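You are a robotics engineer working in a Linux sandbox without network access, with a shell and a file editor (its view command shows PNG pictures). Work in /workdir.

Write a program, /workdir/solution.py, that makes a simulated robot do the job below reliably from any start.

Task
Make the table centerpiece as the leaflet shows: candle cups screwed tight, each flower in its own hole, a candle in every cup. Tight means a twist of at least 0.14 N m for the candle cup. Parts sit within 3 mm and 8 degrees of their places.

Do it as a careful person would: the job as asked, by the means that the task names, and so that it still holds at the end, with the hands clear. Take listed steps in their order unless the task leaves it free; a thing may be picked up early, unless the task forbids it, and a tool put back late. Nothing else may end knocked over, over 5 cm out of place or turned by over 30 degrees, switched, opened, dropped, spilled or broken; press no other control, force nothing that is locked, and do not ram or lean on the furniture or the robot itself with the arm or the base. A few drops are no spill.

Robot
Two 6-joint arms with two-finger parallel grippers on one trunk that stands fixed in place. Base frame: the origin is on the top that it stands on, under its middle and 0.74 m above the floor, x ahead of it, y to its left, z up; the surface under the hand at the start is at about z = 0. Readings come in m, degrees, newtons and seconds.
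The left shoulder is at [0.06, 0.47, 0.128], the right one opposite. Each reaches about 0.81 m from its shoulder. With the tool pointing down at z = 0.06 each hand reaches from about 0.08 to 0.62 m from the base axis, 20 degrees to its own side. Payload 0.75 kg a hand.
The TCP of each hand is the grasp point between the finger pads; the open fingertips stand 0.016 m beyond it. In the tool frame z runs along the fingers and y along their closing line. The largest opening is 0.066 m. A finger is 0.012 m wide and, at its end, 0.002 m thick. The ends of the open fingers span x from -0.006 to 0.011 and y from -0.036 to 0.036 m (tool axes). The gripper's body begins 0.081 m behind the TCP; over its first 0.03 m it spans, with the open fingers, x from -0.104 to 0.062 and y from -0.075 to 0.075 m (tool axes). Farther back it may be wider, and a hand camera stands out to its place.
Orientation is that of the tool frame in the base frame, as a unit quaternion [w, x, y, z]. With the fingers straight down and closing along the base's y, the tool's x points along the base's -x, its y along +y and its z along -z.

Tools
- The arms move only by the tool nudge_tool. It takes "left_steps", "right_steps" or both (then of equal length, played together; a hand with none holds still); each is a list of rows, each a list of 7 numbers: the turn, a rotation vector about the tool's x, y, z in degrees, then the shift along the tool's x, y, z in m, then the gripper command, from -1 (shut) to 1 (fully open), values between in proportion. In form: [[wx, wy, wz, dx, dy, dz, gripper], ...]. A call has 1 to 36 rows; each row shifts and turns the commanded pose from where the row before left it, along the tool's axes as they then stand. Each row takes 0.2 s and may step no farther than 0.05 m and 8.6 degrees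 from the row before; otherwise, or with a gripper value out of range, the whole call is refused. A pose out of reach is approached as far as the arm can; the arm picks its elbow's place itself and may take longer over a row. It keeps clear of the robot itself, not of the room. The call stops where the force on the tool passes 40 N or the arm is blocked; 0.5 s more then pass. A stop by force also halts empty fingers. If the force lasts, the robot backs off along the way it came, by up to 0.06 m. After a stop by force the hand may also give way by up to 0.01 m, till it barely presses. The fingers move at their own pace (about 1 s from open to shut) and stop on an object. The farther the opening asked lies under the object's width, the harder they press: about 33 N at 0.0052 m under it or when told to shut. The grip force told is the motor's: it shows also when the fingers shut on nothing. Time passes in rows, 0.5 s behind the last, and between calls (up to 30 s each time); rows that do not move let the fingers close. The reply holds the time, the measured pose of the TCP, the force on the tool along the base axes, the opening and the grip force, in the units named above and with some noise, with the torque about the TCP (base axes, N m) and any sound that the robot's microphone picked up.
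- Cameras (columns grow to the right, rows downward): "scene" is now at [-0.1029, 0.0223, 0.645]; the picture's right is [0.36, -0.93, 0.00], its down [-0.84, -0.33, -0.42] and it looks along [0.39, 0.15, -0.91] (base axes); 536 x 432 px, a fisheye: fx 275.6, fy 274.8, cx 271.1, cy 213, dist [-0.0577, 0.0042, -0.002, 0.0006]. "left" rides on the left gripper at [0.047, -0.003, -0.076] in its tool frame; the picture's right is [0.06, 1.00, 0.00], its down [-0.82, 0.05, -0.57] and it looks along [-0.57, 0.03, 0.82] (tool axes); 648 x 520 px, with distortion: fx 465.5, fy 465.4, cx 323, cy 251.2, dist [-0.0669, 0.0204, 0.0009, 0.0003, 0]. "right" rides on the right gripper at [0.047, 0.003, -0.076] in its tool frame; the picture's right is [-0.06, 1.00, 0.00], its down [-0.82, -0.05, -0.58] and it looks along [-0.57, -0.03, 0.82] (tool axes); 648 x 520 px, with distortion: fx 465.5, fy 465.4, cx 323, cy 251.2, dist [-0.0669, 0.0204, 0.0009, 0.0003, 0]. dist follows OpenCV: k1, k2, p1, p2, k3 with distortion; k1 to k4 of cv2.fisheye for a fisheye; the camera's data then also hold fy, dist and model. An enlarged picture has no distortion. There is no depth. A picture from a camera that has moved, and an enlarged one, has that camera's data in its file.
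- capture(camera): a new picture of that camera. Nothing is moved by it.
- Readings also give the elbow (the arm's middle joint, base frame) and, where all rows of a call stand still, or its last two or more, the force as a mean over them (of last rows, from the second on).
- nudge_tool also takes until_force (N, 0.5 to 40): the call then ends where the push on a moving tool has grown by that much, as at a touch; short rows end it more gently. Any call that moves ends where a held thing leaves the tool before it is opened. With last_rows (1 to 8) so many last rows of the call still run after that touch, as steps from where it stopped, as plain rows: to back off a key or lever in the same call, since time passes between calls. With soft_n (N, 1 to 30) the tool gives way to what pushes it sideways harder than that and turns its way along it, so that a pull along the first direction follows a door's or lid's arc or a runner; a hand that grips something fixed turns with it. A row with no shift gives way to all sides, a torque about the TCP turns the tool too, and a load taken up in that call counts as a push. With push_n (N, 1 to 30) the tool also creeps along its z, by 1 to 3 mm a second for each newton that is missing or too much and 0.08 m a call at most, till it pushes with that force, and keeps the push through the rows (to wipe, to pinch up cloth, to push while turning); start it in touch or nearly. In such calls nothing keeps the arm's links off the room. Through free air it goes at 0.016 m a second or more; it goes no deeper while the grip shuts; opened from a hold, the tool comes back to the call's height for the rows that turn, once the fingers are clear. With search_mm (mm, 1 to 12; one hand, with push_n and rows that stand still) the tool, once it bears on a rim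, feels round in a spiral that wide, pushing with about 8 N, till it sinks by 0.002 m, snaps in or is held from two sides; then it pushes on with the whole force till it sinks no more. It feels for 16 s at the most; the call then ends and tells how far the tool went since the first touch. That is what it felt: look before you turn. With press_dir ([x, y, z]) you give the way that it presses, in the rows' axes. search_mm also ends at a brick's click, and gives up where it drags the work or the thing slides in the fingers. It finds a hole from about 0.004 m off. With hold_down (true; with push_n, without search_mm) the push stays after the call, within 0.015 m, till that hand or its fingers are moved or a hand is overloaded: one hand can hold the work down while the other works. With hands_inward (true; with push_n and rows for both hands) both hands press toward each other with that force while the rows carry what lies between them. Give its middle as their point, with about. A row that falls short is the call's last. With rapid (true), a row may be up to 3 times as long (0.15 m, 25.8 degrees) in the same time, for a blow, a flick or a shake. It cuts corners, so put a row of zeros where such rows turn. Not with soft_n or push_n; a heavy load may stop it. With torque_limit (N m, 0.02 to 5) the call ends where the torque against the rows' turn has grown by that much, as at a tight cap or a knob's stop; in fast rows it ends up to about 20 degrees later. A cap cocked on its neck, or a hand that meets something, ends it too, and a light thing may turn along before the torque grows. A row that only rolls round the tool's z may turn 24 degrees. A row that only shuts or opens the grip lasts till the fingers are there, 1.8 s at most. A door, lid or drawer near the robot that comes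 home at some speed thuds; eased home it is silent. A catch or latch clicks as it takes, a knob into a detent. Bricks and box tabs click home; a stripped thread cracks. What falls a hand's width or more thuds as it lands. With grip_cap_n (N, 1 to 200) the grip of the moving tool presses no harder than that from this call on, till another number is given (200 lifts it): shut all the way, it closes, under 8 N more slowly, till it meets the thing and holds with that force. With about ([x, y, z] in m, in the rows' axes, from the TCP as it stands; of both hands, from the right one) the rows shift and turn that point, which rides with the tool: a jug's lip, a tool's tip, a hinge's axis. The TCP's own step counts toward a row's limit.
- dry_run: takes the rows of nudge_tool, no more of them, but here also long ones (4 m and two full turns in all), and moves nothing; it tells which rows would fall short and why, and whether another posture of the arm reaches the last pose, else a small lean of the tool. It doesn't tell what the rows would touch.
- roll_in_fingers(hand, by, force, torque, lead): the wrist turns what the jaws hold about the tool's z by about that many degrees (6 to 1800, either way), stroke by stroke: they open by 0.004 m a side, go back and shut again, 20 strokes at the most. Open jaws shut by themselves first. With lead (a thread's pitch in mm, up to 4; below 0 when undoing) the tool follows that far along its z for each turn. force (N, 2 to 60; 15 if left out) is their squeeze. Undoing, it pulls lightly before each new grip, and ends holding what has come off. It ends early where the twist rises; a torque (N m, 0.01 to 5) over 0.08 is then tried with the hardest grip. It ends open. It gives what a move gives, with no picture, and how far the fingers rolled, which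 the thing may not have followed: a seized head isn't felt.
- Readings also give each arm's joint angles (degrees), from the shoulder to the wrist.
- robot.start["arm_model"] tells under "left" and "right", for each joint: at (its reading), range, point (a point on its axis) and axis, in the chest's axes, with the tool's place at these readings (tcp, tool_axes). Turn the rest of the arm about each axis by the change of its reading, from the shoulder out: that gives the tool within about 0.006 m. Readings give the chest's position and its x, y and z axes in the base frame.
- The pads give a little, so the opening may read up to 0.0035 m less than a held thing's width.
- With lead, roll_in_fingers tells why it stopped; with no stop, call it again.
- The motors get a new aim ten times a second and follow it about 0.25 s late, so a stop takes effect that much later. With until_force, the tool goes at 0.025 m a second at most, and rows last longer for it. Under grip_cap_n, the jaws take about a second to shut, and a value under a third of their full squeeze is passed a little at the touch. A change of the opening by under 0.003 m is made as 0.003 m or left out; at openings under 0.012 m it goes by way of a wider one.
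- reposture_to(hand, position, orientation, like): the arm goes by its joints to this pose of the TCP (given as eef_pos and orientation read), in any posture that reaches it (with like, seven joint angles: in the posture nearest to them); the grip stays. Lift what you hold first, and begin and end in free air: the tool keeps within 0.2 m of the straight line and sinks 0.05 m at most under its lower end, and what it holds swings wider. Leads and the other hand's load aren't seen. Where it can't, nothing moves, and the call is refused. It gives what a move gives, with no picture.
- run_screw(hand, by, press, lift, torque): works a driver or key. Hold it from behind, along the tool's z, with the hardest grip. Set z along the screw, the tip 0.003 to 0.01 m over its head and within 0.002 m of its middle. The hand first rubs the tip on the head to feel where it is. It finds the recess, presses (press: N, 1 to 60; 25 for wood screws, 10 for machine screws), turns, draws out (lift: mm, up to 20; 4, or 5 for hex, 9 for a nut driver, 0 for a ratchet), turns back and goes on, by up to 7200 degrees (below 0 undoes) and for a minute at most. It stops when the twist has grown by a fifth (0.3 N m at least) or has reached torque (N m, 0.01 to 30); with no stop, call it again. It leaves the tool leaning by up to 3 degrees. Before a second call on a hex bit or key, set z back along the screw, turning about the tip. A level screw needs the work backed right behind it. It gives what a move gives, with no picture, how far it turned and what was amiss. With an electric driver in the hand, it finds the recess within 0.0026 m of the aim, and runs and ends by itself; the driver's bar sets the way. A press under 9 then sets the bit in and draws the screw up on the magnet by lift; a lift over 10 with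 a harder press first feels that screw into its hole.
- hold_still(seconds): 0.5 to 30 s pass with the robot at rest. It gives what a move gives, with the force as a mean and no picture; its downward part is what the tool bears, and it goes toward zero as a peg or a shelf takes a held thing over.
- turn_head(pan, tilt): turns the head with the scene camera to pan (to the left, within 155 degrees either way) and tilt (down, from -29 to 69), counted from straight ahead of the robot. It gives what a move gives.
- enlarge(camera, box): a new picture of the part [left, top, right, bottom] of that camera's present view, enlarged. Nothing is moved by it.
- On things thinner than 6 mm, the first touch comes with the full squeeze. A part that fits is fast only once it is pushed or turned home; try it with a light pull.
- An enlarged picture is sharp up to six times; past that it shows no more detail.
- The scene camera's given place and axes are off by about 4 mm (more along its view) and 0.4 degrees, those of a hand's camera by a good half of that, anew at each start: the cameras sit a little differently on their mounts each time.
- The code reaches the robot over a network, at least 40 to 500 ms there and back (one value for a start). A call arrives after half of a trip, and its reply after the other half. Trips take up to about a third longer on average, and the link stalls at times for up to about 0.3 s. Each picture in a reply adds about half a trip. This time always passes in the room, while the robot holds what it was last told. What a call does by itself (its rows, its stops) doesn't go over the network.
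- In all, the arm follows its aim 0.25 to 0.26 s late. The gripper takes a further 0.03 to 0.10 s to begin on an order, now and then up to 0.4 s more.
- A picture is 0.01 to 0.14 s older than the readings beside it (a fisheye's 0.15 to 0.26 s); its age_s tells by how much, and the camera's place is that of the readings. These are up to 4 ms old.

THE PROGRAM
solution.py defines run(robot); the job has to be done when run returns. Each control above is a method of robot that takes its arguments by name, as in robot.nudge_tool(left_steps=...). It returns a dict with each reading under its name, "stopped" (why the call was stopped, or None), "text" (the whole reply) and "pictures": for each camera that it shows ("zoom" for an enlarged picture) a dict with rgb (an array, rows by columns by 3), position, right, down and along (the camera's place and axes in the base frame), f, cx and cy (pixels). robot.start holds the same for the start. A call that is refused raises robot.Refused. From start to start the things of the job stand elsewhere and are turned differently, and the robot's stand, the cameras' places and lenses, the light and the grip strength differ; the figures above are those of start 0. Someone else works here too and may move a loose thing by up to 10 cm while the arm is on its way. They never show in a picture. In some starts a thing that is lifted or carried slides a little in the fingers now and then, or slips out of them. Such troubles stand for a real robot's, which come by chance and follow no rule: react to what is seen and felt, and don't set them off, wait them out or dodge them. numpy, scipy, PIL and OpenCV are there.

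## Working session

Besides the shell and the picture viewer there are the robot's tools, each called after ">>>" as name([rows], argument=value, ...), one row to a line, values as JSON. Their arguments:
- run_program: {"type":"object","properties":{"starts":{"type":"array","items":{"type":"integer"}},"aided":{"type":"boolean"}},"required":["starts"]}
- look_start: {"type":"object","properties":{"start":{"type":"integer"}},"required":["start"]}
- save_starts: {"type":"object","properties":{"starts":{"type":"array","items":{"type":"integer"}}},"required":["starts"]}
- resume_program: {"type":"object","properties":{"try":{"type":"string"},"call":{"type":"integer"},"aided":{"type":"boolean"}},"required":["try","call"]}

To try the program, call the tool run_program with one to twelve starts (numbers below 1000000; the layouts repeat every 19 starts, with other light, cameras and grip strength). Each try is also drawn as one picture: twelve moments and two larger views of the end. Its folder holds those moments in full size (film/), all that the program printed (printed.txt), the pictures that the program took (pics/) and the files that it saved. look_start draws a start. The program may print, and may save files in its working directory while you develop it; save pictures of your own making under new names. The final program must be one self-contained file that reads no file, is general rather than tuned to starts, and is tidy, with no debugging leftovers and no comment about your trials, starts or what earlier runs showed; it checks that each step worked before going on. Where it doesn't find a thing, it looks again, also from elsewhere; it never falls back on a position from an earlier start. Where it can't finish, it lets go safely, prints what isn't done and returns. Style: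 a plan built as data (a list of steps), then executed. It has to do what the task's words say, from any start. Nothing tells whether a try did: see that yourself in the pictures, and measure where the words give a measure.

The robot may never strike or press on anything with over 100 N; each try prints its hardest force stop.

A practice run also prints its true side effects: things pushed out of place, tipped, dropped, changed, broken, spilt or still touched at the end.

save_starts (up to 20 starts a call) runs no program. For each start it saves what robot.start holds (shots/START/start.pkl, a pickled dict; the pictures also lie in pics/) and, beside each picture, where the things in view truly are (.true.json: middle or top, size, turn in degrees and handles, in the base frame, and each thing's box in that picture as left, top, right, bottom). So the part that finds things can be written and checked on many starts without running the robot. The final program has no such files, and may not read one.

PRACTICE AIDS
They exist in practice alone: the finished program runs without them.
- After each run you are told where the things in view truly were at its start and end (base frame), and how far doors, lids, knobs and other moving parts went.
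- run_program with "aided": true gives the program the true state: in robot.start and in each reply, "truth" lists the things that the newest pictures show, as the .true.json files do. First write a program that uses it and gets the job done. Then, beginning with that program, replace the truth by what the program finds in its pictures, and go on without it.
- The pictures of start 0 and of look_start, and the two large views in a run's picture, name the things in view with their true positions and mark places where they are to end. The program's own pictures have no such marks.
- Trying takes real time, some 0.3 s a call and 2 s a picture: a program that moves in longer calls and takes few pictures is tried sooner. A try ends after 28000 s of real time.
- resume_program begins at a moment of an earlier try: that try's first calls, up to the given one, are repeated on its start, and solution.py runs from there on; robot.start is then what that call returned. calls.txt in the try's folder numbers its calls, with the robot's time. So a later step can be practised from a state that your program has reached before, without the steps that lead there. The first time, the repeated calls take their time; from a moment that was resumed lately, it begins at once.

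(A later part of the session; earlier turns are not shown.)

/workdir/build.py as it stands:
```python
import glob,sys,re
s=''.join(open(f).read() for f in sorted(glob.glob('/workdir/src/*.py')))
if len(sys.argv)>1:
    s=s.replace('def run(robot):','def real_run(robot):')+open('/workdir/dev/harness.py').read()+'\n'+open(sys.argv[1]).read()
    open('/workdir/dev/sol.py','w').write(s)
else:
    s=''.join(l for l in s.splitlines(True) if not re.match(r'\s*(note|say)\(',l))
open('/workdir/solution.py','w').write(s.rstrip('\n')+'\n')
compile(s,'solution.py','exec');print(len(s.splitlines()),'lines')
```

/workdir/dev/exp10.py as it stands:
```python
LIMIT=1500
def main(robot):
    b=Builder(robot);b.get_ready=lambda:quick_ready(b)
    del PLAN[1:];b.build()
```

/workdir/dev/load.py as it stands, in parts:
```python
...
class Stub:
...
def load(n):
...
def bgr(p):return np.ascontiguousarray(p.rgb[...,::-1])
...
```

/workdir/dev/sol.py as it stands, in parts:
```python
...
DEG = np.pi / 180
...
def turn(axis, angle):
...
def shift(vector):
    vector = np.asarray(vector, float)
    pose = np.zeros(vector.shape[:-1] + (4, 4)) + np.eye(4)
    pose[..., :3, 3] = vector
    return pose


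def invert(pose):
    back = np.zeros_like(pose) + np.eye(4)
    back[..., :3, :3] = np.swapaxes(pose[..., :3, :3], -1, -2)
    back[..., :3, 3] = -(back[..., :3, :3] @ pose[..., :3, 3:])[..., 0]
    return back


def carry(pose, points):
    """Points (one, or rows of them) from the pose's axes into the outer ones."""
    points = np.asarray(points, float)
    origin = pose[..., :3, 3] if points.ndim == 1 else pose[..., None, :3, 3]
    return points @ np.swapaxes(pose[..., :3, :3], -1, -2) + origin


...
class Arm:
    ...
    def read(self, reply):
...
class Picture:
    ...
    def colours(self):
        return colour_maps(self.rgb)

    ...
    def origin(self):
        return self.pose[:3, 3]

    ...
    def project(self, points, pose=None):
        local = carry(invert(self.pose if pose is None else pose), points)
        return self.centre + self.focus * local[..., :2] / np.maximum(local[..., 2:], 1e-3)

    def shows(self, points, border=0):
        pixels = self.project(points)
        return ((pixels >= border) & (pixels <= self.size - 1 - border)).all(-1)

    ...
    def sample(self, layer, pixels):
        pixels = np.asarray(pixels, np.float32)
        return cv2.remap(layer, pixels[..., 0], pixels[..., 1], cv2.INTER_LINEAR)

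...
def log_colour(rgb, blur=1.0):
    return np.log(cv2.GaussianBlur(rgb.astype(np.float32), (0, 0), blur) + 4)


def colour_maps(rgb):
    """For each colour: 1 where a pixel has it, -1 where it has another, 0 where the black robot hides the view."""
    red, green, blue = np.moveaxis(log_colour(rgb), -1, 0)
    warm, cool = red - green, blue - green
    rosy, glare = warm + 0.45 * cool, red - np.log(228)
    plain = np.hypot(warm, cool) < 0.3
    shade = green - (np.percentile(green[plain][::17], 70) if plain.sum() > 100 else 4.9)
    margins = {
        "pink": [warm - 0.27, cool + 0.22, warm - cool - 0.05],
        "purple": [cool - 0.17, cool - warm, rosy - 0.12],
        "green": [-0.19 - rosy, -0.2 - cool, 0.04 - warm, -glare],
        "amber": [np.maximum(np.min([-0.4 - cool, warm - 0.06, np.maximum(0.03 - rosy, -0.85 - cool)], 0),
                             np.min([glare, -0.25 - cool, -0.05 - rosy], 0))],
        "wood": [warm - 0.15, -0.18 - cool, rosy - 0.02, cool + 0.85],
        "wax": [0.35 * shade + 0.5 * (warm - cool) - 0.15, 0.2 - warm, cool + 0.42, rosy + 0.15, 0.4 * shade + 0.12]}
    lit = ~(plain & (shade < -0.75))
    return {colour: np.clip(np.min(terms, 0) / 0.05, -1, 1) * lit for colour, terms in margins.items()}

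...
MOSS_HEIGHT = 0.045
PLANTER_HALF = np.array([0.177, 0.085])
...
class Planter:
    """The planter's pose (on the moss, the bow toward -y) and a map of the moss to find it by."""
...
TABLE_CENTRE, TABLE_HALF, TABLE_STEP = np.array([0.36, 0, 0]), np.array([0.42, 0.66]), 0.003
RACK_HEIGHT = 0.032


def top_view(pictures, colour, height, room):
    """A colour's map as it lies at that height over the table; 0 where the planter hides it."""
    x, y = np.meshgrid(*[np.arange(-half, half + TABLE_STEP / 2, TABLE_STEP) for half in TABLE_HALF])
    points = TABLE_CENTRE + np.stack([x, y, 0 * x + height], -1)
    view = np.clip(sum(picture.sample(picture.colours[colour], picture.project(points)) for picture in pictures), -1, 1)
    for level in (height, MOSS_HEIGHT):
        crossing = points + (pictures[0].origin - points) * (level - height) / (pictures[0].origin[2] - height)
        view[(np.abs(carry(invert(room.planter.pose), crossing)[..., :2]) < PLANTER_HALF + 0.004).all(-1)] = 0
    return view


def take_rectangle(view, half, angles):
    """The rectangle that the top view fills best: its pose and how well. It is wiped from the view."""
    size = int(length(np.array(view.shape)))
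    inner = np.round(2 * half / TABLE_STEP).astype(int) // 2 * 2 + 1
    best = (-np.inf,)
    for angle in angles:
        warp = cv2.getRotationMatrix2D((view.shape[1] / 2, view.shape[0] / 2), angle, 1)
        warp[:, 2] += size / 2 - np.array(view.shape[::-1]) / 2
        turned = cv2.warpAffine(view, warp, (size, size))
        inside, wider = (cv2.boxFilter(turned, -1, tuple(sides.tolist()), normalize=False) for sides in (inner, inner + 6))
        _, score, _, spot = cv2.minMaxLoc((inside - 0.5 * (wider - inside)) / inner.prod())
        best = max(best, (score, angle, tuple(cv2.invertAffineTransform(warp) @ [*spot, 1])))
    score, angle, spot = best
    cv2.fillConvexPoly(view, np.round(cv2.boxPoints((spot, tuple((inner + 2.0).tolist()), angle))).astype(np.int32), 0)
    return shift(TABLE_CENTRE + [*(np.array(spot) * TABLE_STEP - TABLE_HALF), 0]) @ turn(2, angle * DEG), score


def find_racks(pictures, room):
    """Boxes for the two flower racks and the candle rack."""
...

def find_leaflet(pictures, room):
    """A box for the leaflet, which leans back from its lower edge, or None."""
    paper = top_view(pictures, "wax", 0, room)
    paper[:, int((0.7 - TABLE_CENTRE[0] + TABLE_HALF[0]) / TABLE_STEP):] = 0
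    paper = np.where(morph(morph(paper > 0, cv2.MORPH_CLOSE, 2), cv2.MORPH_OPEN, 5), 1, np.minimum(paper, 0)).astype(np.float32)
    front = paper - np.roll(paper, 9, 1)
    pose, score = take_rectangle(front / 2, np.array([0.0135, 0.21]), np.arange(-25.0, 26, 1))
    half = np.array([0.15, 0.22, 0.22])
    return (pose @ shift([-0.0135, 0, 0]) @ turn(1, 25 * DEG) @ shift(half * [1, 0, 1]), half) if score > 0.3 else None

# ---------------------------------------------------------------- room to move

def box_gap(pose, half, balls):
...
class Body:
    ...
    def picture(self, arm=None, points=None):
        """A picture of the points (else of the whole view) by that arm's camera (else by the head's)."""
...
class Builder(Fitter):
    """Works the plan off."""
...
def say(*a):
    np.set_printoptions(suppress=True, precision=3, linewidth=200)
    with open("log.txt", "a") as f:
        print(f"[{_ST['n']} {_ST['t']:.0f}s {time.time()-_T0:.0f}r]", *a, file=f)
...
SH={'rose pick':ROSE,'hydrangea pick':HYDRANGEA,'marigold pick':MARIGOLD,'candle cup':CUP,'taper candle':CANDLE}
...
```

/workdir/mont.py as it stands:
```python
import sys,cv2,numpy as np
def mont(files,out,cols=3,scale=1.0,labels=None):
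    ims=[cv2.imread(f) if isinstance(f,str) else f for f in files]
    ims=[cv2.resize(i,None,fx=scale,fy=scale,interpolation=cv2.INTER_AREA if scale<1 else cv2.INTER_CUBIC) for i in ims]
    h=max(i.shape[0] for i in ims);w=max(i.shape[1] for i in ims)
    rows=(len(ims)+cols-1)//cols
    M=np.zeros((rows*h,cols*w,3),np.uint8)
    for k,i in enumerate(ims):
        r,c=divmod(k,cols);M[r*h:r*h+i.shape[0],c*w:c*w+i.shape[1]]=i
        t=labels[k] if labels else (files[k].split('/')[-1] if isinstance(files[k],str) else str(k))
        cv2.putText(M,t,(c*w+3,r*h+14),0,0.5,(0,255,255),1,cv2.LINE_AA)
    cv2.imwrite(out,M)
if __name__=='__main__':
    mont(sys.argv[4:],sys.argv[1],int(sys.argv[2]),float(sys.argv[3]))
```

```bash
cd /workdir; cat src/85_fitting.py src/90_plan.py; cat dev/harness.py dev/load.py dev/mkrooms.py dev/t19.py dev/t12.py lg.sh
```

```text
# ---------------------------------------------------------------- fitting the parts

TIGHT = 0.27  # N m as read; the wrist's own friction is part of it
RELAY_COST = 3.0


@dataclass(eq=False)
class Seat:
    """Where a part belongs: its lower end in the planter's axes, and how high above that it begins to enter."""
    shape: Shape
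    name: str
    place: np.ndarray
    depth: float
    part: Thing = None


def stroke_lengths(q, ok):
    """For each of the SPINS: through how many of them the hand can turn on clockwise from there."""
    onward = ok & np.roll(ok, 1) & (np.abs(q - np.roll(q, 1, 0)).max(1) < 45 * DEG)
    return np.cumprod([np.roll(onward, step) for step in range(len(ok) - 1)], 0).sum(0)


class Fitter(Handler):
    """Brings parts to their seats."""

    def seat_pose(self, seat, height=0):
        return self.room.planter.pose @ shift(seat.place + UP * height)

    def way_to_seat(self, arm, hold, width, seat):
        """The best way to seat a part held like that: its cost (infinite if there is none), spin and stroke."""
        poses = self.seat_pose(seat) @ SPINS @ invert(hold)
        heights = (0, seat.depth + 0.015, APPROACH + 0.005)
        q, ok, strain = reachable(arm, *(raised(poses, height) for height in (-0.004, *heights)))
        costs, strokes = np.full(len(SPINS), np.inf), np.zeros(len(SPINS))
        if ok.any():
            gap = np.min([self.clearance(arm, arm.solve(raised(poses[ok], height))[0], width + 0.01, without=[seat.part], alone=True)
                          for height in heights], 0)
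            costs[ok] = np.where(gap > 0, 1.5 * strain[ok] + 2 * np.clip(1 - gap / 0.007, 0, 1) ** 2, np.inf)
        if seat.shape is CUP:
            strokes = stroke_lengths(q, np.isfinite(costs) & (strain < 0.7))
            costs = np.where(strokes > 2, costs + 4 / np.sqrt(strokes + 0.01), np.inf)
        else:
            costs += 0.03 * np.abs(q[:, 5])
        best = np.argmin(costs)
        return costs[best], SPINS[best], strokes[best] * 2 * np.pi / len(SPINS)

    def costs_to_seat(self, seat):
        """For each arm and grip: what it costs from there to get the part seated."""
        shape = seat.shape
        seating = np.array([grip in shape.seating_grips for grip in shape.grips])
        costs = np.array([[self.way_to_seat(arm, grip.hold, grip.width, seat)[0] + 0.01 * abs(grip.angle)
                           if fits else np.inf for grip, fits in zip(shape.grips, seating)] for arm in self.arms])
        if shape is CUP:
            costs = np.where(seating, np.minimum(costs, costs.min() + RELAY_COST), costs)
        for _ in range(3):
            costs = np.minimum(costs, (pass_costs(shape) * (1 + 2 * (shape is CUP)) + costs[::-1, None]).min(-1))
        return costs

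    def best_way(self, thing, onward):
        """The cheapest way to pick the part up and get it seated: cost, arm, grip and the tool's pose."""
        ways = [(cost + min(onward[number, index], 9), arm, thing.shape.grips[index], pose)
                for number, arm in enumerate(self.arms) for cost, index, pose in self.ways_to_take(arm, thing)]
        nearest = min(self.arms, key=lambda arm: length(arm.shoulder - thing.middle))
        return min(ways, key=lambda way: way[0] + self.chance.uniform(0, self.whim), default=(20, nearest, None, None))

    def lies_on_planter(self, thing):
        return self.room.ground(thing.middle[None])[0] == MOSS_HEIGHT

    def fetch(self, seat):
        """Picks up the part that is easiest to bring to the seat; one that lies on the planter goes first."""
        shape = seat.shape
        self.map_table()
        if not self.loose(shape):
            self.search(shape)
        if not self.loose(shape):
            raise Setback("no " + shape.name + " was found")
        onward = self.costs_to_seat(seat)
        ways = {thing: self.best_way(thing, onward) for thing in self.loose(shape)}
        thing = min(ways, key=lambda thing: ways[thing][0] - 3 * thing.quality - 5 * self.lies_on_planter(thing))
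        thing = self.study(thing, ways[thing][1])
        cost, arm, grip, pose = self.best_way(thing, onward)
        if grip is None:
            raise Setback("the " + shape.name + " cannot be reached")
        say("pick", shape.name, thing.middle, "tilt", round(np.arccos(thing.pose[2, 2]) / DEG), "q", round(thing.quality, 2), arm.side, grip.station, grip.angle, "cost", round(cost, 2), truth_error(self.last_picture, thing.shape, thing.pose))
        self.pick_up(arm, thing, grip, pose)
        if shape in FLOWERS and self.lies_on_planter(thing) and thing.pose[2, 2] < 0.9:
            self.put_down(arm)
        else:
            self.measure(arm)

    def advance(self, seat):
        """Does the next thing that brings a part nearer to the seat; gives whether it has been put in."""
        arm = next((arm for arm in self.arms if arm.held), None)
        if arm is None:
            return self.fetch(seat)
        shape = seat.shape
        passes = np.array([hands_apart(arm.hold, arm.opening, grip).min() for grip in shape.grips])
        if shape.can_seat(arm.hold, 8) and np.isfinite(self.way_to_seat(arm, arm.hold, arm.opening, seat)[0]):
            if arm.hold_is_sure:
                return self.put_in(arm, seat)
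            self.offer(arm, shape.grips[np.argmin(passes + self.chance.uniform(0, 0.3, len(passes)))])
            return False
        passes += self.costs_to_seat(seat)[1 - self.arms.index(arm)] + self.chance.uniform(0, self.whim, len(passes))
        if np.isinf(passes.min()) or shape is CUP and shape.can_seat(arm.hold, 8):
            self.put_down(arm)
        else:
            self.hand_over(arm, shape.grips[np.argmin(passes)])
        return False

    def hover(self, arm, seat, place):
        """Brings the hand over the seat and finds the planter from there; place is the tool in the seat's axes."""
        self.park(self.other(arm))
        self.go(arm, arm.solve(self.seat_pose(seat, APPROACH) @ place)[0])
        before = self.room.planter.pose
        if not self.follow_planter(self.picture(arm)):
            say("NO MOSS")
            self.park(arm)
            self.track_planter()
            self.go(arm, arm.solve(self.seat_pose(seat, APPROACH) @ place)[0])
        moved = length(carry(self.room.planter.pose, seat.place) - carry(before, seat.place))
        say("planter moved %.1f" % (moved * 1e3))
        if moved > 0.008:
            raise Setback("the planter has been moved")

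    def put_in(self, arm, seat):
        """Lowers the held part into its seat and lets go; gives False if it has shifted in the fingers on the way."""
        _, spin, stroke = self.way_to_seat(arm, arm.hold, arm.opening, seat)
        self.hover(arm, seat, spin @ invert(arm.hold))
        self.check_hold(arm)
        if not arm.hold_is_sure:
            return False
        place, tip = spin @ invert(arm.hold), arm.hold[:3, 3]
        above = self.seat_pose(seat, seat.depth + 0.005) @ place
        self.slide(arm, raised(above, 0.002), 0.008)
        ok = self.settle(arm, above, tip, 0.8 * MM, 2.5 * MM)
        say("above", ok, (self.height_in(arm, seat, True) * 1e3).round(1))
        self.slide(arm, self.seat_pose(seat, seat.depth - 0.006) @ place, 0.003)
        say("entered", (self.height_in(arm, seat, True) * 1e3).round(1), arm.force)
        if self.height_in(arm, seat) < seat.depth - 0.002 and seat.shape is not CUP:
            self.slide(arm, self.seat_pose(seat, -0.002) @ place, 0.003)
        elif seat.shape is CUP:
            self.twist(arm, seat, place, stroke, 0.002)
        say("down", (self.height_in(arm, seat, True) * 1e3).round(1), arm.force, arm.opening)
        if self.height_in(arm, seat) > seat.depth - 0.004:
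            arm.hold_is_sure = False
            self.lift(arm, 0.04)
            raise Setback("the " + seat.shape.name + " did not go in")
        self.let_go(arm, 0.01)
        self.lift(arm)
        return True

    def height_in(self, arm, seat, full=False):
        return carry(invert(self.seat_pose(seat)) @ arm.pose, arm.hold[:3, 3])[slice(None) if full else 2]

    def twist(self, arm, seat, place, stroke, height):
        """Turns the held cup clockwise by one stroke at most; gives how far it went and whether it is tight."""
        def turn_to(start, end, step, **options):
            angles = np.linspace(start, end, int((end - start) / step) + 2)[1:]
            self.trace(arm, self.seat_pose(seat, height) @ turn(2, -angles) @ place, **options)

        def turned(near):
            now = invert(self.seat_pose(seat)) @ arm.pose @ invert(place) @ turn(2, near)
            return near - np.arctan2(now[1, 0], now[0, 0])

        def resistance():
            return -arm.torque @ arm.pose[:3, 2]

        angle = short_steps = 0
        while angle < stroke - DEG and resistance() < TIGHT:
            short_steps = 3 if resistance() > 0.11 else max(short_steps - 1, 0)
            goal = min(angle + (3 if short_steps else 90) * DEG, stroke)
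            try:
                turn_to(angle, goal, 6 * DEG, **({} if short_steps else {"torque_limit": 0.11}))
                angle = goal
            except Setback:
                angle, short_steps = max(turned(goal), angle + 2 * DEG), 5
            say("twist", "%.0f" % (angle / DEG), "tz %.2f" % resistance(), (self.height_in(arm, seat, True) * 1e3).round(1), arm.opening, self.peek(arm, seat) if resistance() > TIGHT else "")
            if arm.opening < 0.025:
                raise Setback("the fingers slid off the candle cup")
        return angle, resistance() >= TIGHT

    def tighten(self, seat):
        """Turns a cup that stands on its stud, stroke by stroke, until it is tight."""
        ways = [(*self.way_to_seat(arm, grip.hold, grip.width, seat), arm, grip) for arm in self.arms for grip in CUP.seating_grips]
        cost, spin, stroke, arm, grip = min(ways, key=lambda way: way[0] + 0.01 * abs(way[4].angle) + self.chance.uniform(0, self.whim))
        if np.isinf(cost):
            raise Setback("the candle cup cannot be reached")
        say("tighten", arm.side, grip.angle, round(stroke / DEG))
        place, height = spin @ invert(grip.hold), 0.002
        self.set_grip(arm, grip.width + LEEWAY)
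        self.hover(arm, seat, place)
        self.slide(arm, self.seat_pose(seat, 0.025) @ place)
        self.settle(arm, self.seat_pose(seat, 0.025) @ place, carry(grip.hold, UP * grip.station), MM, 4 * MM, tries=4)
        self.slide(arm, self.seat_pose(seat, height) @ place, 0.006)
        for _ in range(int(1800 * DEG / stroke) + 1):
            seat.part.pose = self.seat_pose(seat, height) @ spin
            self.settle(arm, seat.part.pose @ invert(grip.hold), carry(grip.hold, UP * grip.station), 1.2 * MM, 1.5 * MM, tries=4)
            self.shut_on(arm, seat.part, grip)
            angle, tight = self.twist(arm, seat, place, stroke, height - MM)
            self.let_go(arm)
            seat.part.pose = self.seat_pose(seat)
            if tight:
                return self.lift(arm)
            self.trace(arm, self.seat_pose(seat, height) @ turn(2, -np.linspace(angle, 0, int(angle / (8 * DEG)) + 2)) @ place)
        self.lift(arm)
        raise Setback("the candle cup does not get tight")

    def inspect(self, seat, slack=0.0022):
        """Looks from two sides whether a part sits in the seat, and enters it in the map if so."""
        shape, room = seat.shape, self.room
        if seat.part:
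            room.things.remove(seat.part)
        middle = carry(self.seat_pose(seat), shape.middle)
        room.things = [thing for thing in room.things if thing.seat or length(thing.middle - middle) > 0.025]
        part, seat.part = Thing(shape, self.seat_pose(seat)), None
        room.things.append(part)
        pictures = self.look_at(middle, 2, leans=(30, 45), half=0.1)
        for picture in pictures:
            self.follow_planter(picture)
        floor = self.seat_pose(seat)[2, 3] + (0.04 if shape in FLOWERS else 0.002 if shape is CUP else seat.depth)
        part.pose, part.quality = fit_part(shape, self.seat_pose(seat), pictures, (2 * MM, 2 * MM, 6 * MM), (0.03, 0.03, 0.1), floor=floor)
        off = part.middle - carry(self.seat_pose(seat), shape.middle)
        note("fit", pose=part.pose, shape=shape.name, pics=[p.n for p in pictures])
        say("inspect", seat.name, len(pictures), "q %.2f" % part.quality, (off * 1e3).round(1), truth_error(pictures[-1], shape, part.pose) if pictures else "")
        if part.quality > 0.35 and length(off[:2]) < 0.005 and off[2] < slack:
            part.seat, seat.part = seat, part
        return seat.part is not None


# ---------------------------------------------------------------- the plan

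FLOWER_ROWS = [ROSE, HYDRANGEA, MARIGOLD, HYDRANGEA, ROSE,  # along the bow
               ROSE, MARIGOLD, HYDRANGEA, MARIGOLD, ROSE]
CUP_SEATS = [Seat(CUP, f"stud {number}", stud + UP * MM, 10 * MM) for number, stud in enumerate(STUDS, 1)]
FLOWER_SEATS = [Seat(shape, f"hole {number}", hole - UP * 23 * MM, 23 * MM)
                for number, (shape, hole) in enumerate(zip(FLOWER_ROWS, HOLES), 1)]
CANDLE_SEATS = [Seat(CANDLE, f"cup {number}", stud + UP * 18.5 * MM, 22.5 * MM) for number, stud in enumerate(STUDS, 1)]

PLAN = [
    ("screw on", CUP_SEATS),
    ("put in", [seat for seat in FLOWER_SEATS if seat.shape is ROSE]),
    ("put in", [seat for seat in FLOWER_SEATS if seat.shape is HYDRANGEA]),
    ("put in", [seat for seat in FLOWER_SEATS if seat.shape is MARIGOLD]),
    ("put in", CANDLE_SEATS),
]
TRIES = 10


class Builder(Fitter):
    """Works the plan off."""

    def fit(self, seat):
        """Gets a part into the seat; gives whether it sits."""
        for _ in range(8):
            if self.advance(seat):
                return self.inspect(seat, 0.007 if seat.shape is CUP else 0.0022)
        raise Setback("the " + seat.shape.name + " keeps shifting in the fingers")

    def screw_on(self, seat):
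        if not seat.part and not self.fit(seat):
            return False
        self.tighten(seat)
        return self.inspect(seat)

    def carry_out(self, action, seat):
        """Tries one action till it has worked; gives whether it has."""
        for attempt in range(TRIES):
            self.whim = 0.4 * attempt
            try:
                holding = [arm for arm in self.arms if arm.held]
                if holding and attempt % 3 == 0:
                    self.put_down(holding[0])
                if {"screw on": self.screw_on, "put in": self.fit}[action](seat):
                    return True
            except Setback as setback:
                say("SETBACK", setback)
                self.recover()
        return False

    def build(self):
        self.get_ready()
        for action, seats in PLAN:
            for seat in self.in_best_order(seats):
                say("=====", action, seat.shape.name, seat.name)
                if not self.carry_out(action, seat):
                    print("Not done:", seat.shape.name, seat.name)
        for arm in self.arms:
            self.park(arm)

    def in_best_order(self, seats):
        """The seats far from the parts come first, so that no hand has to reach over what is done."""
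        supply = np.mean([thing.middle for thing in self.loose(seats[0].shape)] or [np.zeros(3)], 0)
        return sorted(seats, key=lambda seat: -length(self.seat_pose(seat)[:3, 3] - supply))


def run(robot):
    Builder(robot).build()

# ---- dev harness
import os, pickle, signal, sys, time, traceback
_LOG = []
_T0 = time.time()
_ST = {"n": 0, "t": 0.0, "body": None}
def note(tag, **data):
    _LOG.append(dict(tag=tag, n=_ST["n"], t=_ST["t"], **data))
def say(*a):
    np.set_printoptions(suppress=True, precision=3, linewidth=200)
    with open("log.txt", "a") as f:
        print(f"[{_ST['n']} {_ST['t']:.0f}s {time.time()-_T0:.0f}r]", *a, file=f)
def _save():
    pickle.dump(_LOG, open("log.pkl", "wb"))
def _dog(*a):
    print("WATCHDOG", flush=True); say("WATCHDOG", "".join(traceback.format_stack()[-6:])); _save(); os._exit(3)
class _Spy:
    def __init__(self, robot):
        self._r, self.start, self.Refused = robot, robot.start, robot.Refused
    def __getattr__(self, name):
        def f(**k):
            try:
                r = getattr(self._r, name)(**k)
            except self.Refused as e:
                say("REFUSED", name, e); raise
            _ST["n"] += 1; _ST["t"] = r.get("time", _ST["t"]); _ST["last"] = r
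            note("call", name=name, k=k, r={a: b for a, b in r.items() if a != "pictures"})
            if r.get("stopped"): say("STOPPED", r["stopped"].replace("; the commanded pose is now the measured one","").replace("stopped in ",""))
            s = [l for l in r["text"].split("\n") if "sound" in l or "heard" in l or "microphone" in l]
            if s: say("SOUND", s)
            return r
        return f
_picture = Body.picture
def _spy_picture(self, arm=None, points=None):
    p = _picture(self, arm, points); p.n = _ST["n"]; p.truth = _ST["last"].get("truth"); self.last_picture = p
    note("pic", cam=arm.side if arm else "scene", pose=p.pose, f=p.focus, c=p.centre, truth=p.truth,
         arms=[(a.q, a.opening) for a in self.arms])
    return p
Body.picture = _spy_picture
_follow = Body.follow
def _spy_follow(self, arm, path, far=False, **o):
    q0 = arm.q; _follow(self, arm, path, far, **o)
    note("follow", side=arm.side, q0=q0, goal=path[-1], q=arm.q, lag=arm.lag(), local=not far, rows=len(path), known=arm.aim_known)
Body.follow = _spy_follow
def _key(robot):return tuple(robot.start["left_eef_pos"])+(round(robot.start["pictures"]["scene"]["f"],2),)
def quick_ready(b):
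    f='/workdir/dev/cal/%s.pkl'%'_'.join(map(str,_key(b.robot)))
    if not os.path.exists(f):
        b.get_ready();views=[]
        pickle.dump(dict(arms=[(a.errors,a.lag_sums) for a in b.arms],planter=b.room.planter.__dict__,scene=b.scene_error,views=[(v.rgb,v.focus,v.centre,v.pose) for v in views]),open('cal_'+os.path.basename(f),'wb'));return
    c=pickle.load(open(f,'rb'))
    for a,(e,a.lag_sums) in zip(b.arms,c['arms']):a.set_errors(e)
    b.room.planter=Planter.__new__(Planter);b.room.planter.__dict__.update(c['planter']);b.scene_error=c['scene']
    for a in b.arms:b.reset_aim(a);b.park(a)
    b.turn_head(0,60)
    b.map_table();b.find_bow([b.picture(points=carry(b.room.planter.pose,corners(0,[.19,.1,.03])))]+[Picture(dict(rgb=r,f=f,cx=c_[0],cy=c_[1]),p) for r,f,c_,p in c['views']])
SH={'rose pick':ROSE,'hydrangea pick':HYDRANGEA,'marigold pick':MARIGOLD,'candle cup':CUP,'taper candle':CANDLE}
def true_pose(t):
    h,l=(t['yaw']-90)*DEG,t['tilt']*DEG;ax=np.array([np.cos(h)*np.sin(l),np.sin(h)*np.sin(l),np.cos(l)])
    return along(np.array(t['centre'])-ax*t['size'][2]/2,ax)
def truth_near(p,P,name=''):
    T=[t for t in p.truth if name in t['name']]
    return min(T,key=lambda t:length(np.array(t['centre'])-P)) if T else None
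def truth_error(p,shape,pose):
    T=[t for t in p.truth or [] if SH.get(t['name']) is shape]
    if not T:return ''
    t=min(T,key=lambda t:length(np.array(t['centre'])-pose[:3,3]))
    return 'TRUTH d%s tilt %d/%.1f'%(((carry(pose,UP*t['size'][2]/2)-t['centre'])*1e3).round(1),t['tilt'],np.arccos(pose[2,2])/DEG)
def _peek(self,arm,seat):
    c=self.seat_pose(seat)[:3,3];p=self.picture(arm,corners(c+UP*.02,[.03,.03,.03]))
    if not p.truth:return ''
    t=truth_near(p,c,'cup');u=truth_near(p,c,'planter')
    return (t and (t['yaw'],t['tilt'],t['foot_top_z'][0]),u and (u['centre'][:2],u['yaw']))
Body.peek=_peek
def run(robot):
    signal.signal(signal.SIGALRM, _dog); signal.alarm(LIMIT)
    try:
        main(_Spy(robot))
    except Exception:
        say(traceback.format_exc()); print(traceback.format_exc()[-600:])
    say("end"); _save()
import pickle,glob,sys,os,numpy as np,cv2
sys.path.insert(0,'/workdir/dev');sys.path.insert(0,'/workdir')
from sol import *
from mont import mont
np.set_printoptions(suppress=True,precision=4,linewidth=200)
def rundir(n):
    a,_,b=str(n).partition('_');return glob.glob(f'/workdir/runs/{int(a):03d}_start{b or "*"}')[0]
DATA=['11_2']+['16_%d'%i for i in(1,3,6,7,8,11,13,16,18)]
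class Stub:
    Refused=KeyError
    def __init__(s,i):s.start=pickle.load(open(f'/workdir/shots/{i}/start.pkl','rb'))
def load(n):
    d=rundir(n);L=pickle.load(open(d+'/log.pkl','rb'))
    F=sorted(glob.glob(d+'/pics/*_zoom.png'),key=lambda f:int(os.path.basename(f).split('_')[0]))
    E=[e for e in L if e['tag']=='pic'];P={}
    F=F[len(F)-len(E):] if len(F)>len(E) else F
    for e,f in zip(E,F):
        P[e['n']]=(e,f)
    class Pics(dict):
        def __getitem__(s,k):
            e,f=dict.__getitem__(s,k)
            p=Picture(dict(rgb=cv2.imread(f)[...,::-1],f=e['f'],cx=e['c'][0],cy=e['c'][1]),e['pose']);p.truth=e['truth'];p.cam=e['cam'];p.n=k;p.e=e
            return p
    return L,Pics(P)
def tags(L,t):return [e for e in L if e['tag']==t]
def bgr(p):return np.ascontiguousarray(p.rgb[...,::-1])
def truth_shift(L):
    c=tags(L,'calib')[0];t=[t for t in tags(L,'truth')[0]['things'] if 'planter' in t['name']][0];y=t['yaw']*DEG
    return np.append(c['planter'][:2,3]-np.array(t['centre'][:2])-.002*np.array([-np.sin(y),np.cos(y)]),0)
PAL=dict(wax=(255,255,255),wood=(40,70,130),green=(0,255,0),amber=(0,200,255),pink=(120,100,255),purple=(255,60,160))
def classes(p):
    im=np.full(p.rgb.shape,90,np.uint8);im[p.colours['pink']==0]=0
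    for k,c in PAL.items():im[p.colours[k]>0]=c
    return im

def room_of(d,L):
    b=Surveyor(Stub(int(d.split('_')[1])));r=b.room;r.unknown=[]
    r.planter=Planter.__new__(Planter);r.planter.pose=tags(L,'calib')[0]['planter'].copy()
    y=[t for t in tags(L,'truth')[0]['things'] if 'planter' in t['name']][0]['yaw']*DEG
    if r.planter.pose[:2,0]@[np.cos(y),np.sin(y)]<0:r.planter.pose=r.planter.pose@turn(2,np.pi)
    return b,r
def draw(im,p,things,boxes=()):
    for t in things:
        for k,s,px,n in outline(t.shape,t.pose,p):
            for u in px:im[int(round(u[1])),int(round(u[0]))]=(255,255,0) if t.shape is CUP else (0,0,255) if t.shape is CANDLE else (0,255,255)
        u=p.project(t.middle)
        if p.shows(t.middle):cv2.putText(im,'%.2f'%t.quality,(int(u[0])+15,int(u[1])-15),0,.45,(255,255,255),1)
    for pose,half in boxes:
        c=corners(0,half);c=carry(pose,c);c[:,2]=np.maximum(c[:,2],0);u=p.project(c)
        for i in range(8):
            for j in(1,2,4):
                if i&j and abs(u[[i,i^j]]).max()<3000:cv2.line(im,tuple(u[i].astype(int).tolist()),tuple(u[i^j].astype(int).tolist()),(255,0,0),1)
    return im
def compare(T,t,sh):
    S=SH[t['name']];m=np.array(t['centre'])+sh;mid=lambda x:carry(x.pose,UP*t['size'][2]/2)
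    c=min([x for x in T if x.shape.colour==S.colour],key=lambda x:length(mid(x)-m),default=None)
    if c is None or length(mid(c)-m)>.045:return None,None,None
    return c,(mid(c)-m)*1e3,np.arccos(c.pose[2,2])/DEG-t['tilt']
from load import *
import json
R={}
for d in DATA+['26_%d'%i for i in(0,4,5,9,10,12,14,15,17)]:
    L,P=load(d);i=int(d.split('_')[1]);ks=[k for k in P if P[k].cam=='scene']
    S=[P[k] for k in (ks[-7:-1] if d!='26_14' else ks[-6:])];T={}
    for p in S:
        for t in p.truth:T[tuple(t['centre'])]=t
    for t in [t for e in tags(L,'truth') for t in e['things']]:T[tuple(t['centre'])]=t
    T=list(T.values());L.append(dict(tag='truth',things=T));L=[e for e in L if e['tag']!='truth']+L[-1:]
    b,r=room_of(d,L);lf=find_leaflet(S,r)
    R[i]=dict(racks=find_racks(S,r),leaflet=[lf] if lf else [],planter=r.planter.pose,truth=T,shift=truth_shift(L),tiles=[p.n for p in S],run=d)
    print(i,len([t for t in T if t['name'] in SH]),lf and (carry(lf[0],[-.15,0,-.22])[:2].round(2),round(np.arctan2(lf[0][1,1],-lf[0][0,1])/DEG-90)),end='; ')
pickle.dump(R,open('/workdir/dev/rooms.pkl','wb'))
from load import *
ROOMS=pickle.load(open('/workdir/dev/rooms.pkl','rb'))
def world(i):
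    b=Builder(Stub(i));r=b.room;w=ROOMS[i];r.unknown=[];r.racks,r.leaflet=w['racks'],w['leaflet']
    r.planter=Planter.__new__(Planter);r.planter.pose=w['planter']
    r.things=[Thing(SH[t['name']],shift(w['shift'])@true_pose(t)) for t in w['truth'] if t['name'] in SH]
    for a in b.arms:a.told=shift([a.shoulder[0]+.2,a.shoulder[1],.3])@turn(1,np.pi);a.told_q=a.solve(a.told)[0]
    return b,r
if __name__=='__main__':
  for i in map(int,sys.argv[1:]):
    b,r=world(i);o=[]
    for act,seats in PLAN:
        for s in b.in_best_order(seats):
            on=b.costs_to_seat(s);W={t:b.best_way(t,on) for t in b.loose(s.shape)}
            direct=min(on[k,s.shape.grips.index(g)] for k in(0,1) for g in s.shape.seating_grips)
            if W:
                t=min(W,key=lambda t:W[t][0]);r.things.remove(t);w=W[t]
                if w[0]>3.3+(s.shape is CUP):o.append('%s%s %.1f/%.1f'%(s.shape.name[:4],t.middle[:2].round(2),direct,w[0]))
            t=Thing(s.shape,b.seat_pose(s));t.seat=s;r.things.append(t)
    print(i,'; '.join(o),flush=True)
from load import *
ims=[]
for d in DATA:
    L,P=load(d);S=[P[k] for k in P if P[k].cam=='scene'][-7:-1];b,r=room_of(d,L);t0=time.time()
    r.racks=find_racks(S,r);lf=find_leaflet(S,r);r.leaflet=[lf] if lf else [];t1=time.time()
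    T=recognise(S,r);sh=truth_shift(L);o=[];used=[]
    for t in tags(L,'truth')[0]['things']:
        if t['name'] not in SH:continue
        c,e,a=compare(T,t,sh);used.append(c)
        if c is None:o.append('MISS %s %s'%(t['name'][:3],t['centre'][:2]))
        elif c.shape is not SH[t['name']]:o.append('WRONG %s q%.2f'%(t['name'][:8],c.quality))
        elif length(e)>8 or abs(a)>20:o.append('%s t%d e%.0f a%.0f q%.2f'%(t['name'][:3],t['tilt'],length(e),a,c.quality))
    o+=['EXTRA %s %s q%.2f'%(c.shape.name,c.middle[:2].round(2),c.quality) for c in T if c not in used and c.shape is not CUP]
    print(d,len(r.racks),len(r.leaflet),len(T),'%.1f %.1f'%(t1-t0,time.time()-t1),'medq %.2f'%np.median([c.quality for c in T]),'; '.join(o))
    if d in sys.argv[1:]:ims+=[draw(bgr(p).copy(),p,T,r.racks+r.leaflet) for p in S]
if ims:mont(ims,'/workdir/v/a.png',3)
#!/bin/bash
cat /workdir/runs/$(printf %03d $1)_start${2:-*}/log.txt | sed 's/  */ /g; s/^\[\([0-9]*\) [^]]*\]/\1/; s/\[ /[/g; s/ \]/]/g' | cut -c1-${W:-200}
```

```bash
cd /workdir/dev; python3 ../build.py dev/exp10.py >/dev/null 2>&1; cd /workdir; python3 build.py dev/exp10.py; cd dev; cat > t21.py <<'E'
from load import *
ROOMS=pickle.load(open('rooms.pkl','rb'))
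ims=[]
for i in map(int,sys.argv[1:]):
    w=ROOMS[i];L,P=load(w['run']);S=[P[k] for k in w['tiles']]
    x,y=np.meshgrid(np.arange(1.0,-0.06,-0.003),np.arange(0.66,-0.66,-0.003),indexing='ij')
    pts=np.stack([x,y,0*x],-1);im=np.zeros(x.shape+(3,),np.uint8)
    for p in S:
        m=p.shows(pts);im[m]=p.sample(bgr(p),p.project(pts))[m]
    cv2.putText(im,str(i),(5,20),0,.7,(0,0,255),2)
    for t in w['truth']:
        if t['name'] not in SH and 'rack' not in t['name'] and 'planter' not in t['name']:print(i,t['name'],t['centre'],t['size'],t['yaw'])
    ims.append(im)
mont(ims,'/workdir/v/a.png',4)
E
python3 t21.py 0 1 2 3 4 5 6 7 8 9 10 11
```

```text
1938 lines
```

View /workdir/v/a.png

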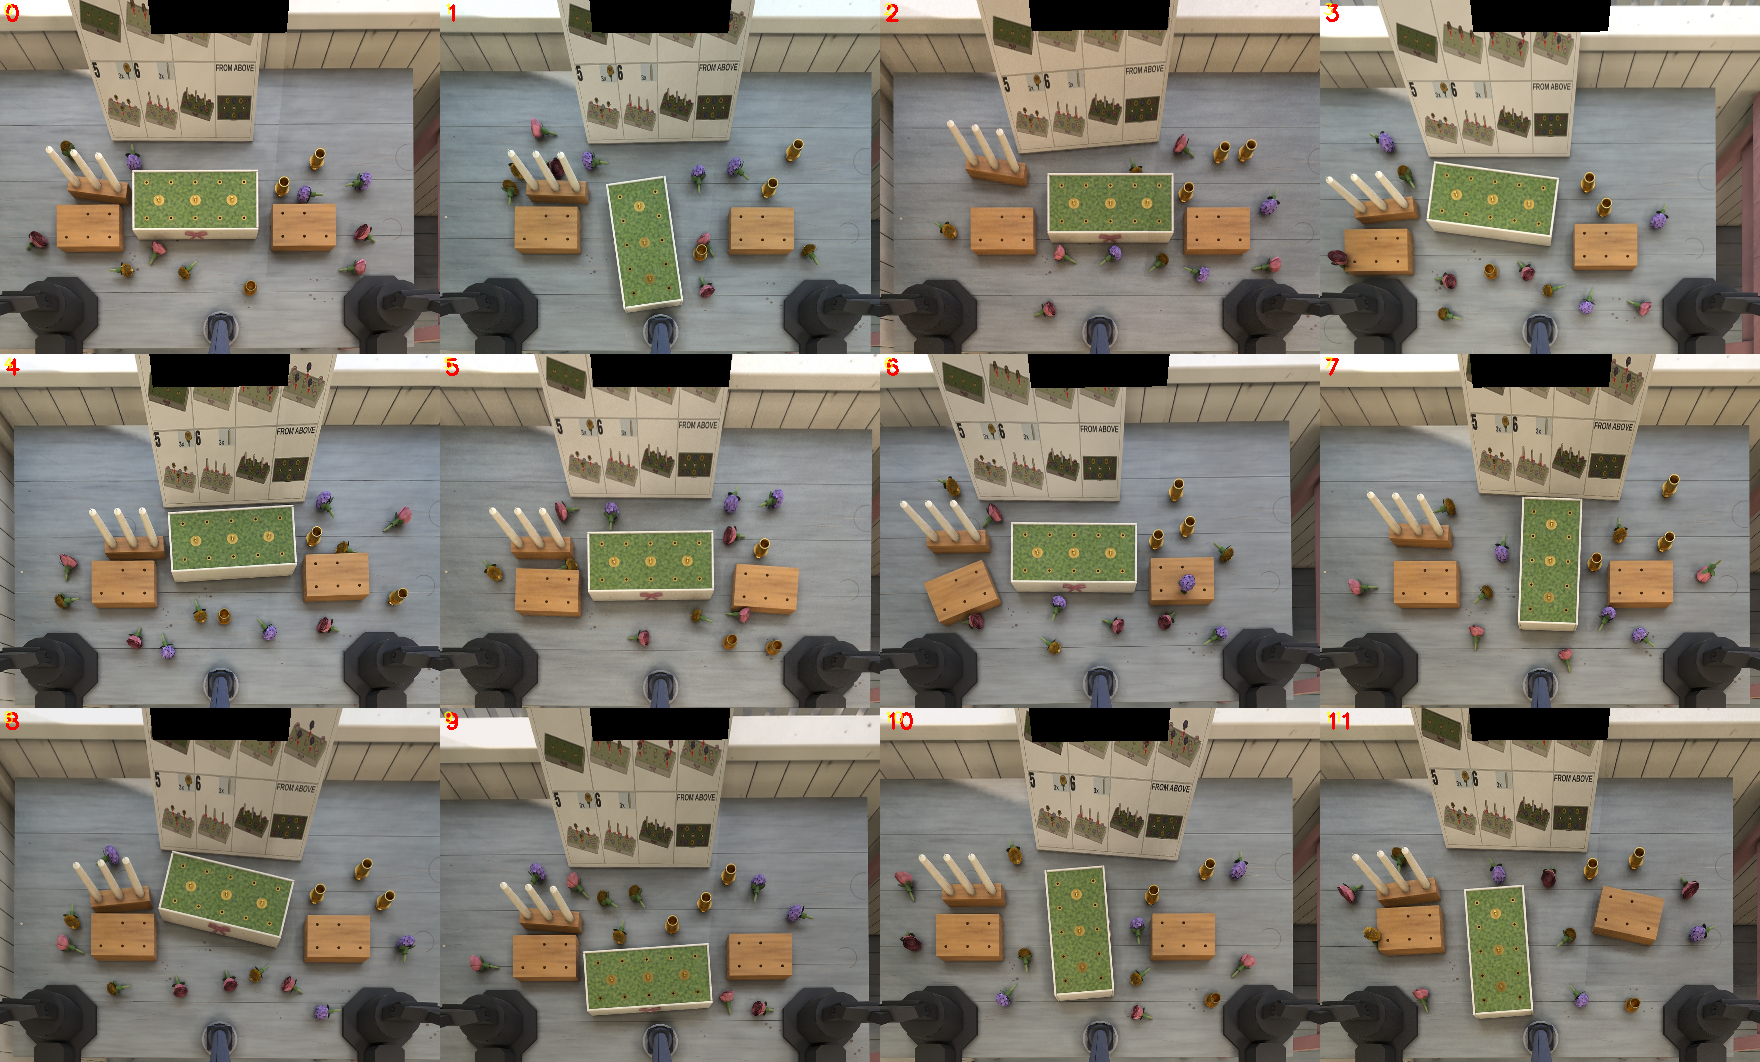

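```bash
cd /workdir/dev; cat > t22.py <<'E'
from load import *
ROOMS=pickle.load(open('rooms.pkl','rb'))
ims=[]
for i in range(19):
    w=ROOMS[i];L,P=load(w['run']);S=[P[k] for k in w['tiles']]
    x,y=np.meshgrid(np.arange(.78,0.40,-0.003),np.arange(0.5,-0.5,-0.003),indexing='ij')
    pts=np.stack([x,y,0*x],-1);im=np.zeros(x.shape+(3,),np.uint8)
    for p in S:
        m=p.shows(pts);im[m]=p.sample(p.rgb,p.project(pts))[m]
    c=log_colour(im);yel=(c[...,0]+c[...,1])/2-c[...,2]
    tab=np.median(yel[x<.55]);pap=np.median(yel[(x>.62)&(x<.75)&(abs(y)<.06)])
    print(i,'%.2f %.2f'%(tab,pap),end='; ')
    ims.append(cv2.cvtColor(np.clip((yel-tab)*500+60,0,255).astype(np.uint8),cv2.COLOR_GRAY2BGR))
mont(ims,'/workdir/v/a.png',4)
E
python3 t22.py
```

```text
0 0.05 0.22; 1 -0.03 0.14; 2 0.09 0.24; 3 0.02 0.18; 4 0.08 0.19; 5 0.04 0.19; 6 0.03 0.16; 7 0.04 0.24; 8 0.10 0.20; 9 0.02 0.19; 10 0.06 0.19; 11 0.06 0.23; 12 0.04 0.20; 13 0.04 0.23; 14 -0.01 0.14; 15 -0.00 0.13; 16 0.08 0.24; 17 0.01 0.16; 18 -0.02 0.20; 
```

View /workdir/v/a.png

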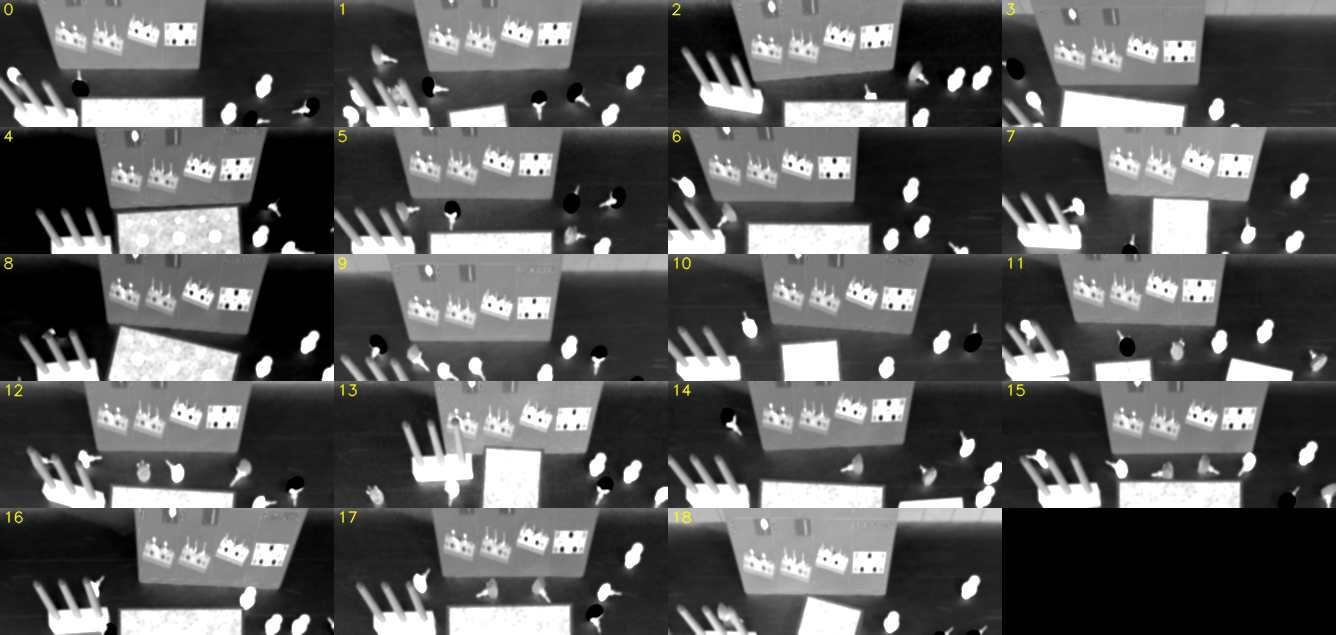

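```bash
cd /workdir; python3 - <<'E'
import re
s=open('src/50_seeing.py').read()
a=s.index('def top_view(');b=s.index('def take_rectangle')
s=s[:a]+'''def top_view(pictures, colour, height, room):
    """A colour's map as it lies at that height over the table; 0 where the planter hides it."""
    x, y = np.meshgrid(*[np.arange(-half, half + TABLE_STEP / 2, TABLE_STEP) for half in TABLE_HALF])
    points = TABLE_CENTRE + np.stack([x, y, 0 * x + height], -1)
    view = sum(picture.sample(picture.colours[colour], picture.project(points)) for picture in pictures)
    view /= np.maximum(sum(picture.shows(points) for picture in pictures), 1)
    for level in (height, MOSS_HEIGHT):
        crossing = points + (pictures[0].origin - points) * (level - height) / (pictures[0].origin[2] - height)
        view[(np.abs(carry(invert(room.planter.pose), crossing)[..., :2]) < PLANTER_HALF + 0.004).all(-1)] = 0
    return view


'''+s[b:]
a=s.index('def find_leaflet(')
s=s[:a]+'''def find_leaflet(pictures, room):
    """A box for the leaflet, which leans back from its lower edge, or None. Its paper is a little yellower than the table."""
    yellow = top_view(pictures, "yellowness", 0, room)
    over = yellow - np.median(yellow)
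    paper = np.clip((over - 0.06) / 0.03, -1, 1) * (yellow != 0) * (over < 0.35)
    front = (paper - np.roll(paper, 9, 1)) / 2
    front[:, int((0.68 - TABLE_CENTRE[0] + TABLE_HALF[0]) / TABLE_STEP):] = 0
    pose, score = take_rectangle(front, np.array([0.0135, 0.21]), np.arange(-25.0, 26, 1))
    half = np.array([0.15, 0.22, 0.22])
    say("leaflet", score, pose[:2, 3])
    return (pose @ shift([-0.0135, 0, 0]) @ turn(1, LEAFLET_LEAN) @ shift(half * [1, 0, 1]), half) if score > 0.3 else None
'''
s=s.replace('RACK_HEIGHT = 0.032\n','RACK_HEIGHT, LEAFLET_LEAN = 0.032, 25 * DEG\n')
open('src/50_seeing.py','w').write(s)
s=open('src/30_picture.py').read()
s=s.replace('''    return {colour: np.clip(np.min(terms, 0) / 0.05, -1, 1) * lit for colour, terms in margins.items()}''','''    maps = {colour: np.clip(np.min(terms, 0) / 0.05, -1, 1) * lit for colour, terms in margins.items()}
    return {**maps, "yellowness": warm / 2 - cool}''')
open('src/30_picture.py','w').write(s)
E
python3 build.py dev/exp10.py; cd dev; cat > t23.py <<'E'
from load import *
import sol
sol.say=lambda *a:print('%.2f'%a[1],end=' ')
ROOMS=pickle.load(open('rooms.pkl','rb'))
ims=[]
for i in range(19):
    w=ROOMS[i];L,P=load(w['run']);S=[P[k] for k in w['tiles']]
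    b=Builder(Stub(i));r=b.room;r.planter=Planter.__new__(Planter);r.planter.pose=w['planter']
    lf=find_leaflet(S,r);w['leaflet']=[lf] if lf else [];w['racks']=find_racks(S,r)
    e=lf[0]@shift([-.15,0,-.22])@turn(1,-LEAFLET_LEAN)
    # lean: best match of the side edges
    sc=[]
    for lean in range(10,46,2):
        f=e@turn(1,lean*DEG);tot=[]
        for sd in(-1,1):
            best=-9
            for dy in np.arange(-.012,.0121,.002):
                h=np.arange(.005,.13,.004);v=0
                for o,sg in((-.004,1),(.004,-1)):
                    pts=carry(f,np.stack([0*h,0*h+sd*(.21+o)+dy,h],1))[None]
                    v=v+sg*sum(np.clip(p.sample(p.colours['yellowness'],p.project(pts)),-.1,.3)*p.shows(pts) for p in S)/np.maximum(sum(p.shows(pts) for p in S),1)
                best=max(best,v.mean())
            tot.append(best)
        sc.append(sum(tot))
    print(i,e[:2,3].round(3),round(np.arctan2(e[1,0],e[0,0])/DEG),'lean',10+2*np.argmax(sc),len(w['racks']))
pickle.dump(ROOMS,open('rooms.pkl','wb'))
E
python3 t23.py
```

```text
1942 lines
0.78 0 [-0.063 -0.365] 0 lean 22 3
0.84 1 [0.57  0.006] 2 lean 28 3
0.71 2 [0.553 0.036] 5 lean 26 3
0.82 3 [0.528 0.124] 0 lean 30 3
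0.68 4 [ 0.283 -0.011] 5 lean 44 3
0.78 5 [0.565 0.061] -1 lean 28 3
0.72 6 [0.555 0.154] 0 lean 30 3
0.54 7 [ 0.569 -0.027] -3 lean 26 3
0.68 8 [ 0.556 -0.031] -5 lean 28 3
0.79 9 [0.519 0.062] 0 lean 26 3
0.86 10 [ 0.557 -0.018] -4 lean 28 3
0.73 11 [0.568 0.073] -1 lean 28 3
0.74 12 [ 0.567 -0.002] -1 lean 26 3
0.53 13 [-0.07   0.404] -2 lean 16 3
0.88 14 [0.582 0.004] 3 lean 24 3
0.84 15 [ 0.565 -0.037] 1 lean 28 3
0.70 16 [ 0.546 -0.125] -3 lean 30 3
0.74 17 [ 0.573 -0.034] 0 lean 26 3
0.69 18 [0.519 0.058] 0 lean 32 3
```

```bash
cd /workdir; python3 - <<'E'
s=open('src/50_seeing.py').read()
s=s.replace('''    front = (paper - np.roll(paper, 9, 1)) / 2
    front[:, int((0.68 - TABLE_CENTRE[0] + TABLE_HALF[0]) / TABLE_STEP):] = 0
''','''    ahead = TABLE_CENTRE[0] - TABLE_HALF[0] + TABLE_STEP * np.arange(paper.shape[1])
    front = (paper - np.roll(paper, 9, 1)) / 2 * ((ahead > 0.42) & (ahead < 0.7))
''').replace("0.032, 25 * DEG","0.032, 26 * DEG")
open('src/50_seeing.py','w').write(s)
E
python3 build.py dev/exp10.py; cd dev; python3 t23.py | awk '{printf "%s | ", $0}'; echo; python3 t19.py $(seq 0 18)
```

```text
1942 lines
0.70 0 [0.571 0.113] 1 lean 30 3 | 0.84 1 [0.57  0.006] 2 lean 28 3 | 0.71 2 [0.553 0.036] 5 lean 26 3 | 0.82 3 [0.528 0.124] 0 lean 30 3 | 0.49 4 [ 0.546 -0.043] 3 lean 28 3 | 0.78 5 [0.565 0.061] -1 lean 28 3 | 0.72 6 [0.555 0.154] 0 lean 30 3 | 0.54 7 [ 0.569 -0.027] -3 lean 26 3 | 0.68 8 [ 0.556 -0.031] -5 lean 28 3 | 0.79 9 [0.519 0.062] 0 lean 26 3 | 0.86 10 [ 0.557 -0.018] -4 lean 28 3 | 0.73 11 [0.568 0.073] -1 lean 28 3 | 0.74 12 [ 0.567 -0.002] -1 lean 26 3 | 0.38 13 [ 0.583 -0.056] -7 lean 44 3 | 0.88 14 [0.582 0.004] 3 lean 24 3 | 0.84 15 [ 0.565 -0.037] 1 lean 28 3 | 0.70 16 [ 0.546 -0.125] -3 lean 30 3 | 0.74 17 [ 0.573 -0.034]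 0 lean 26 3 | 0.69 18 [0.519 0.058] 0 lean 32 3 | 
0 
1 
2 rose[ 0.2  -0.51] 0.2/3.4
3 
4 mari[ 0.4  -0.35] 0.2/20.0
5 rose[ 0.21 -0.25] 0.2/20.0; mari[0.35 0.26] 0.2/20.0
6 rose[0.2  0.37] 0.2/20.0
7 
8 
9 rose[ 0.09 -0.29] 0.2/3.8
10 
11 
12 
13 rose[ 0.26 -0.46] 0.2/5.5; rose[0.16 0.35] 0.2/20.0
14 
15 rose[0.49 0.  ] 0.2/3.9
16 
17 
18 mari[0.17 0.23] 0.2/20.0
```

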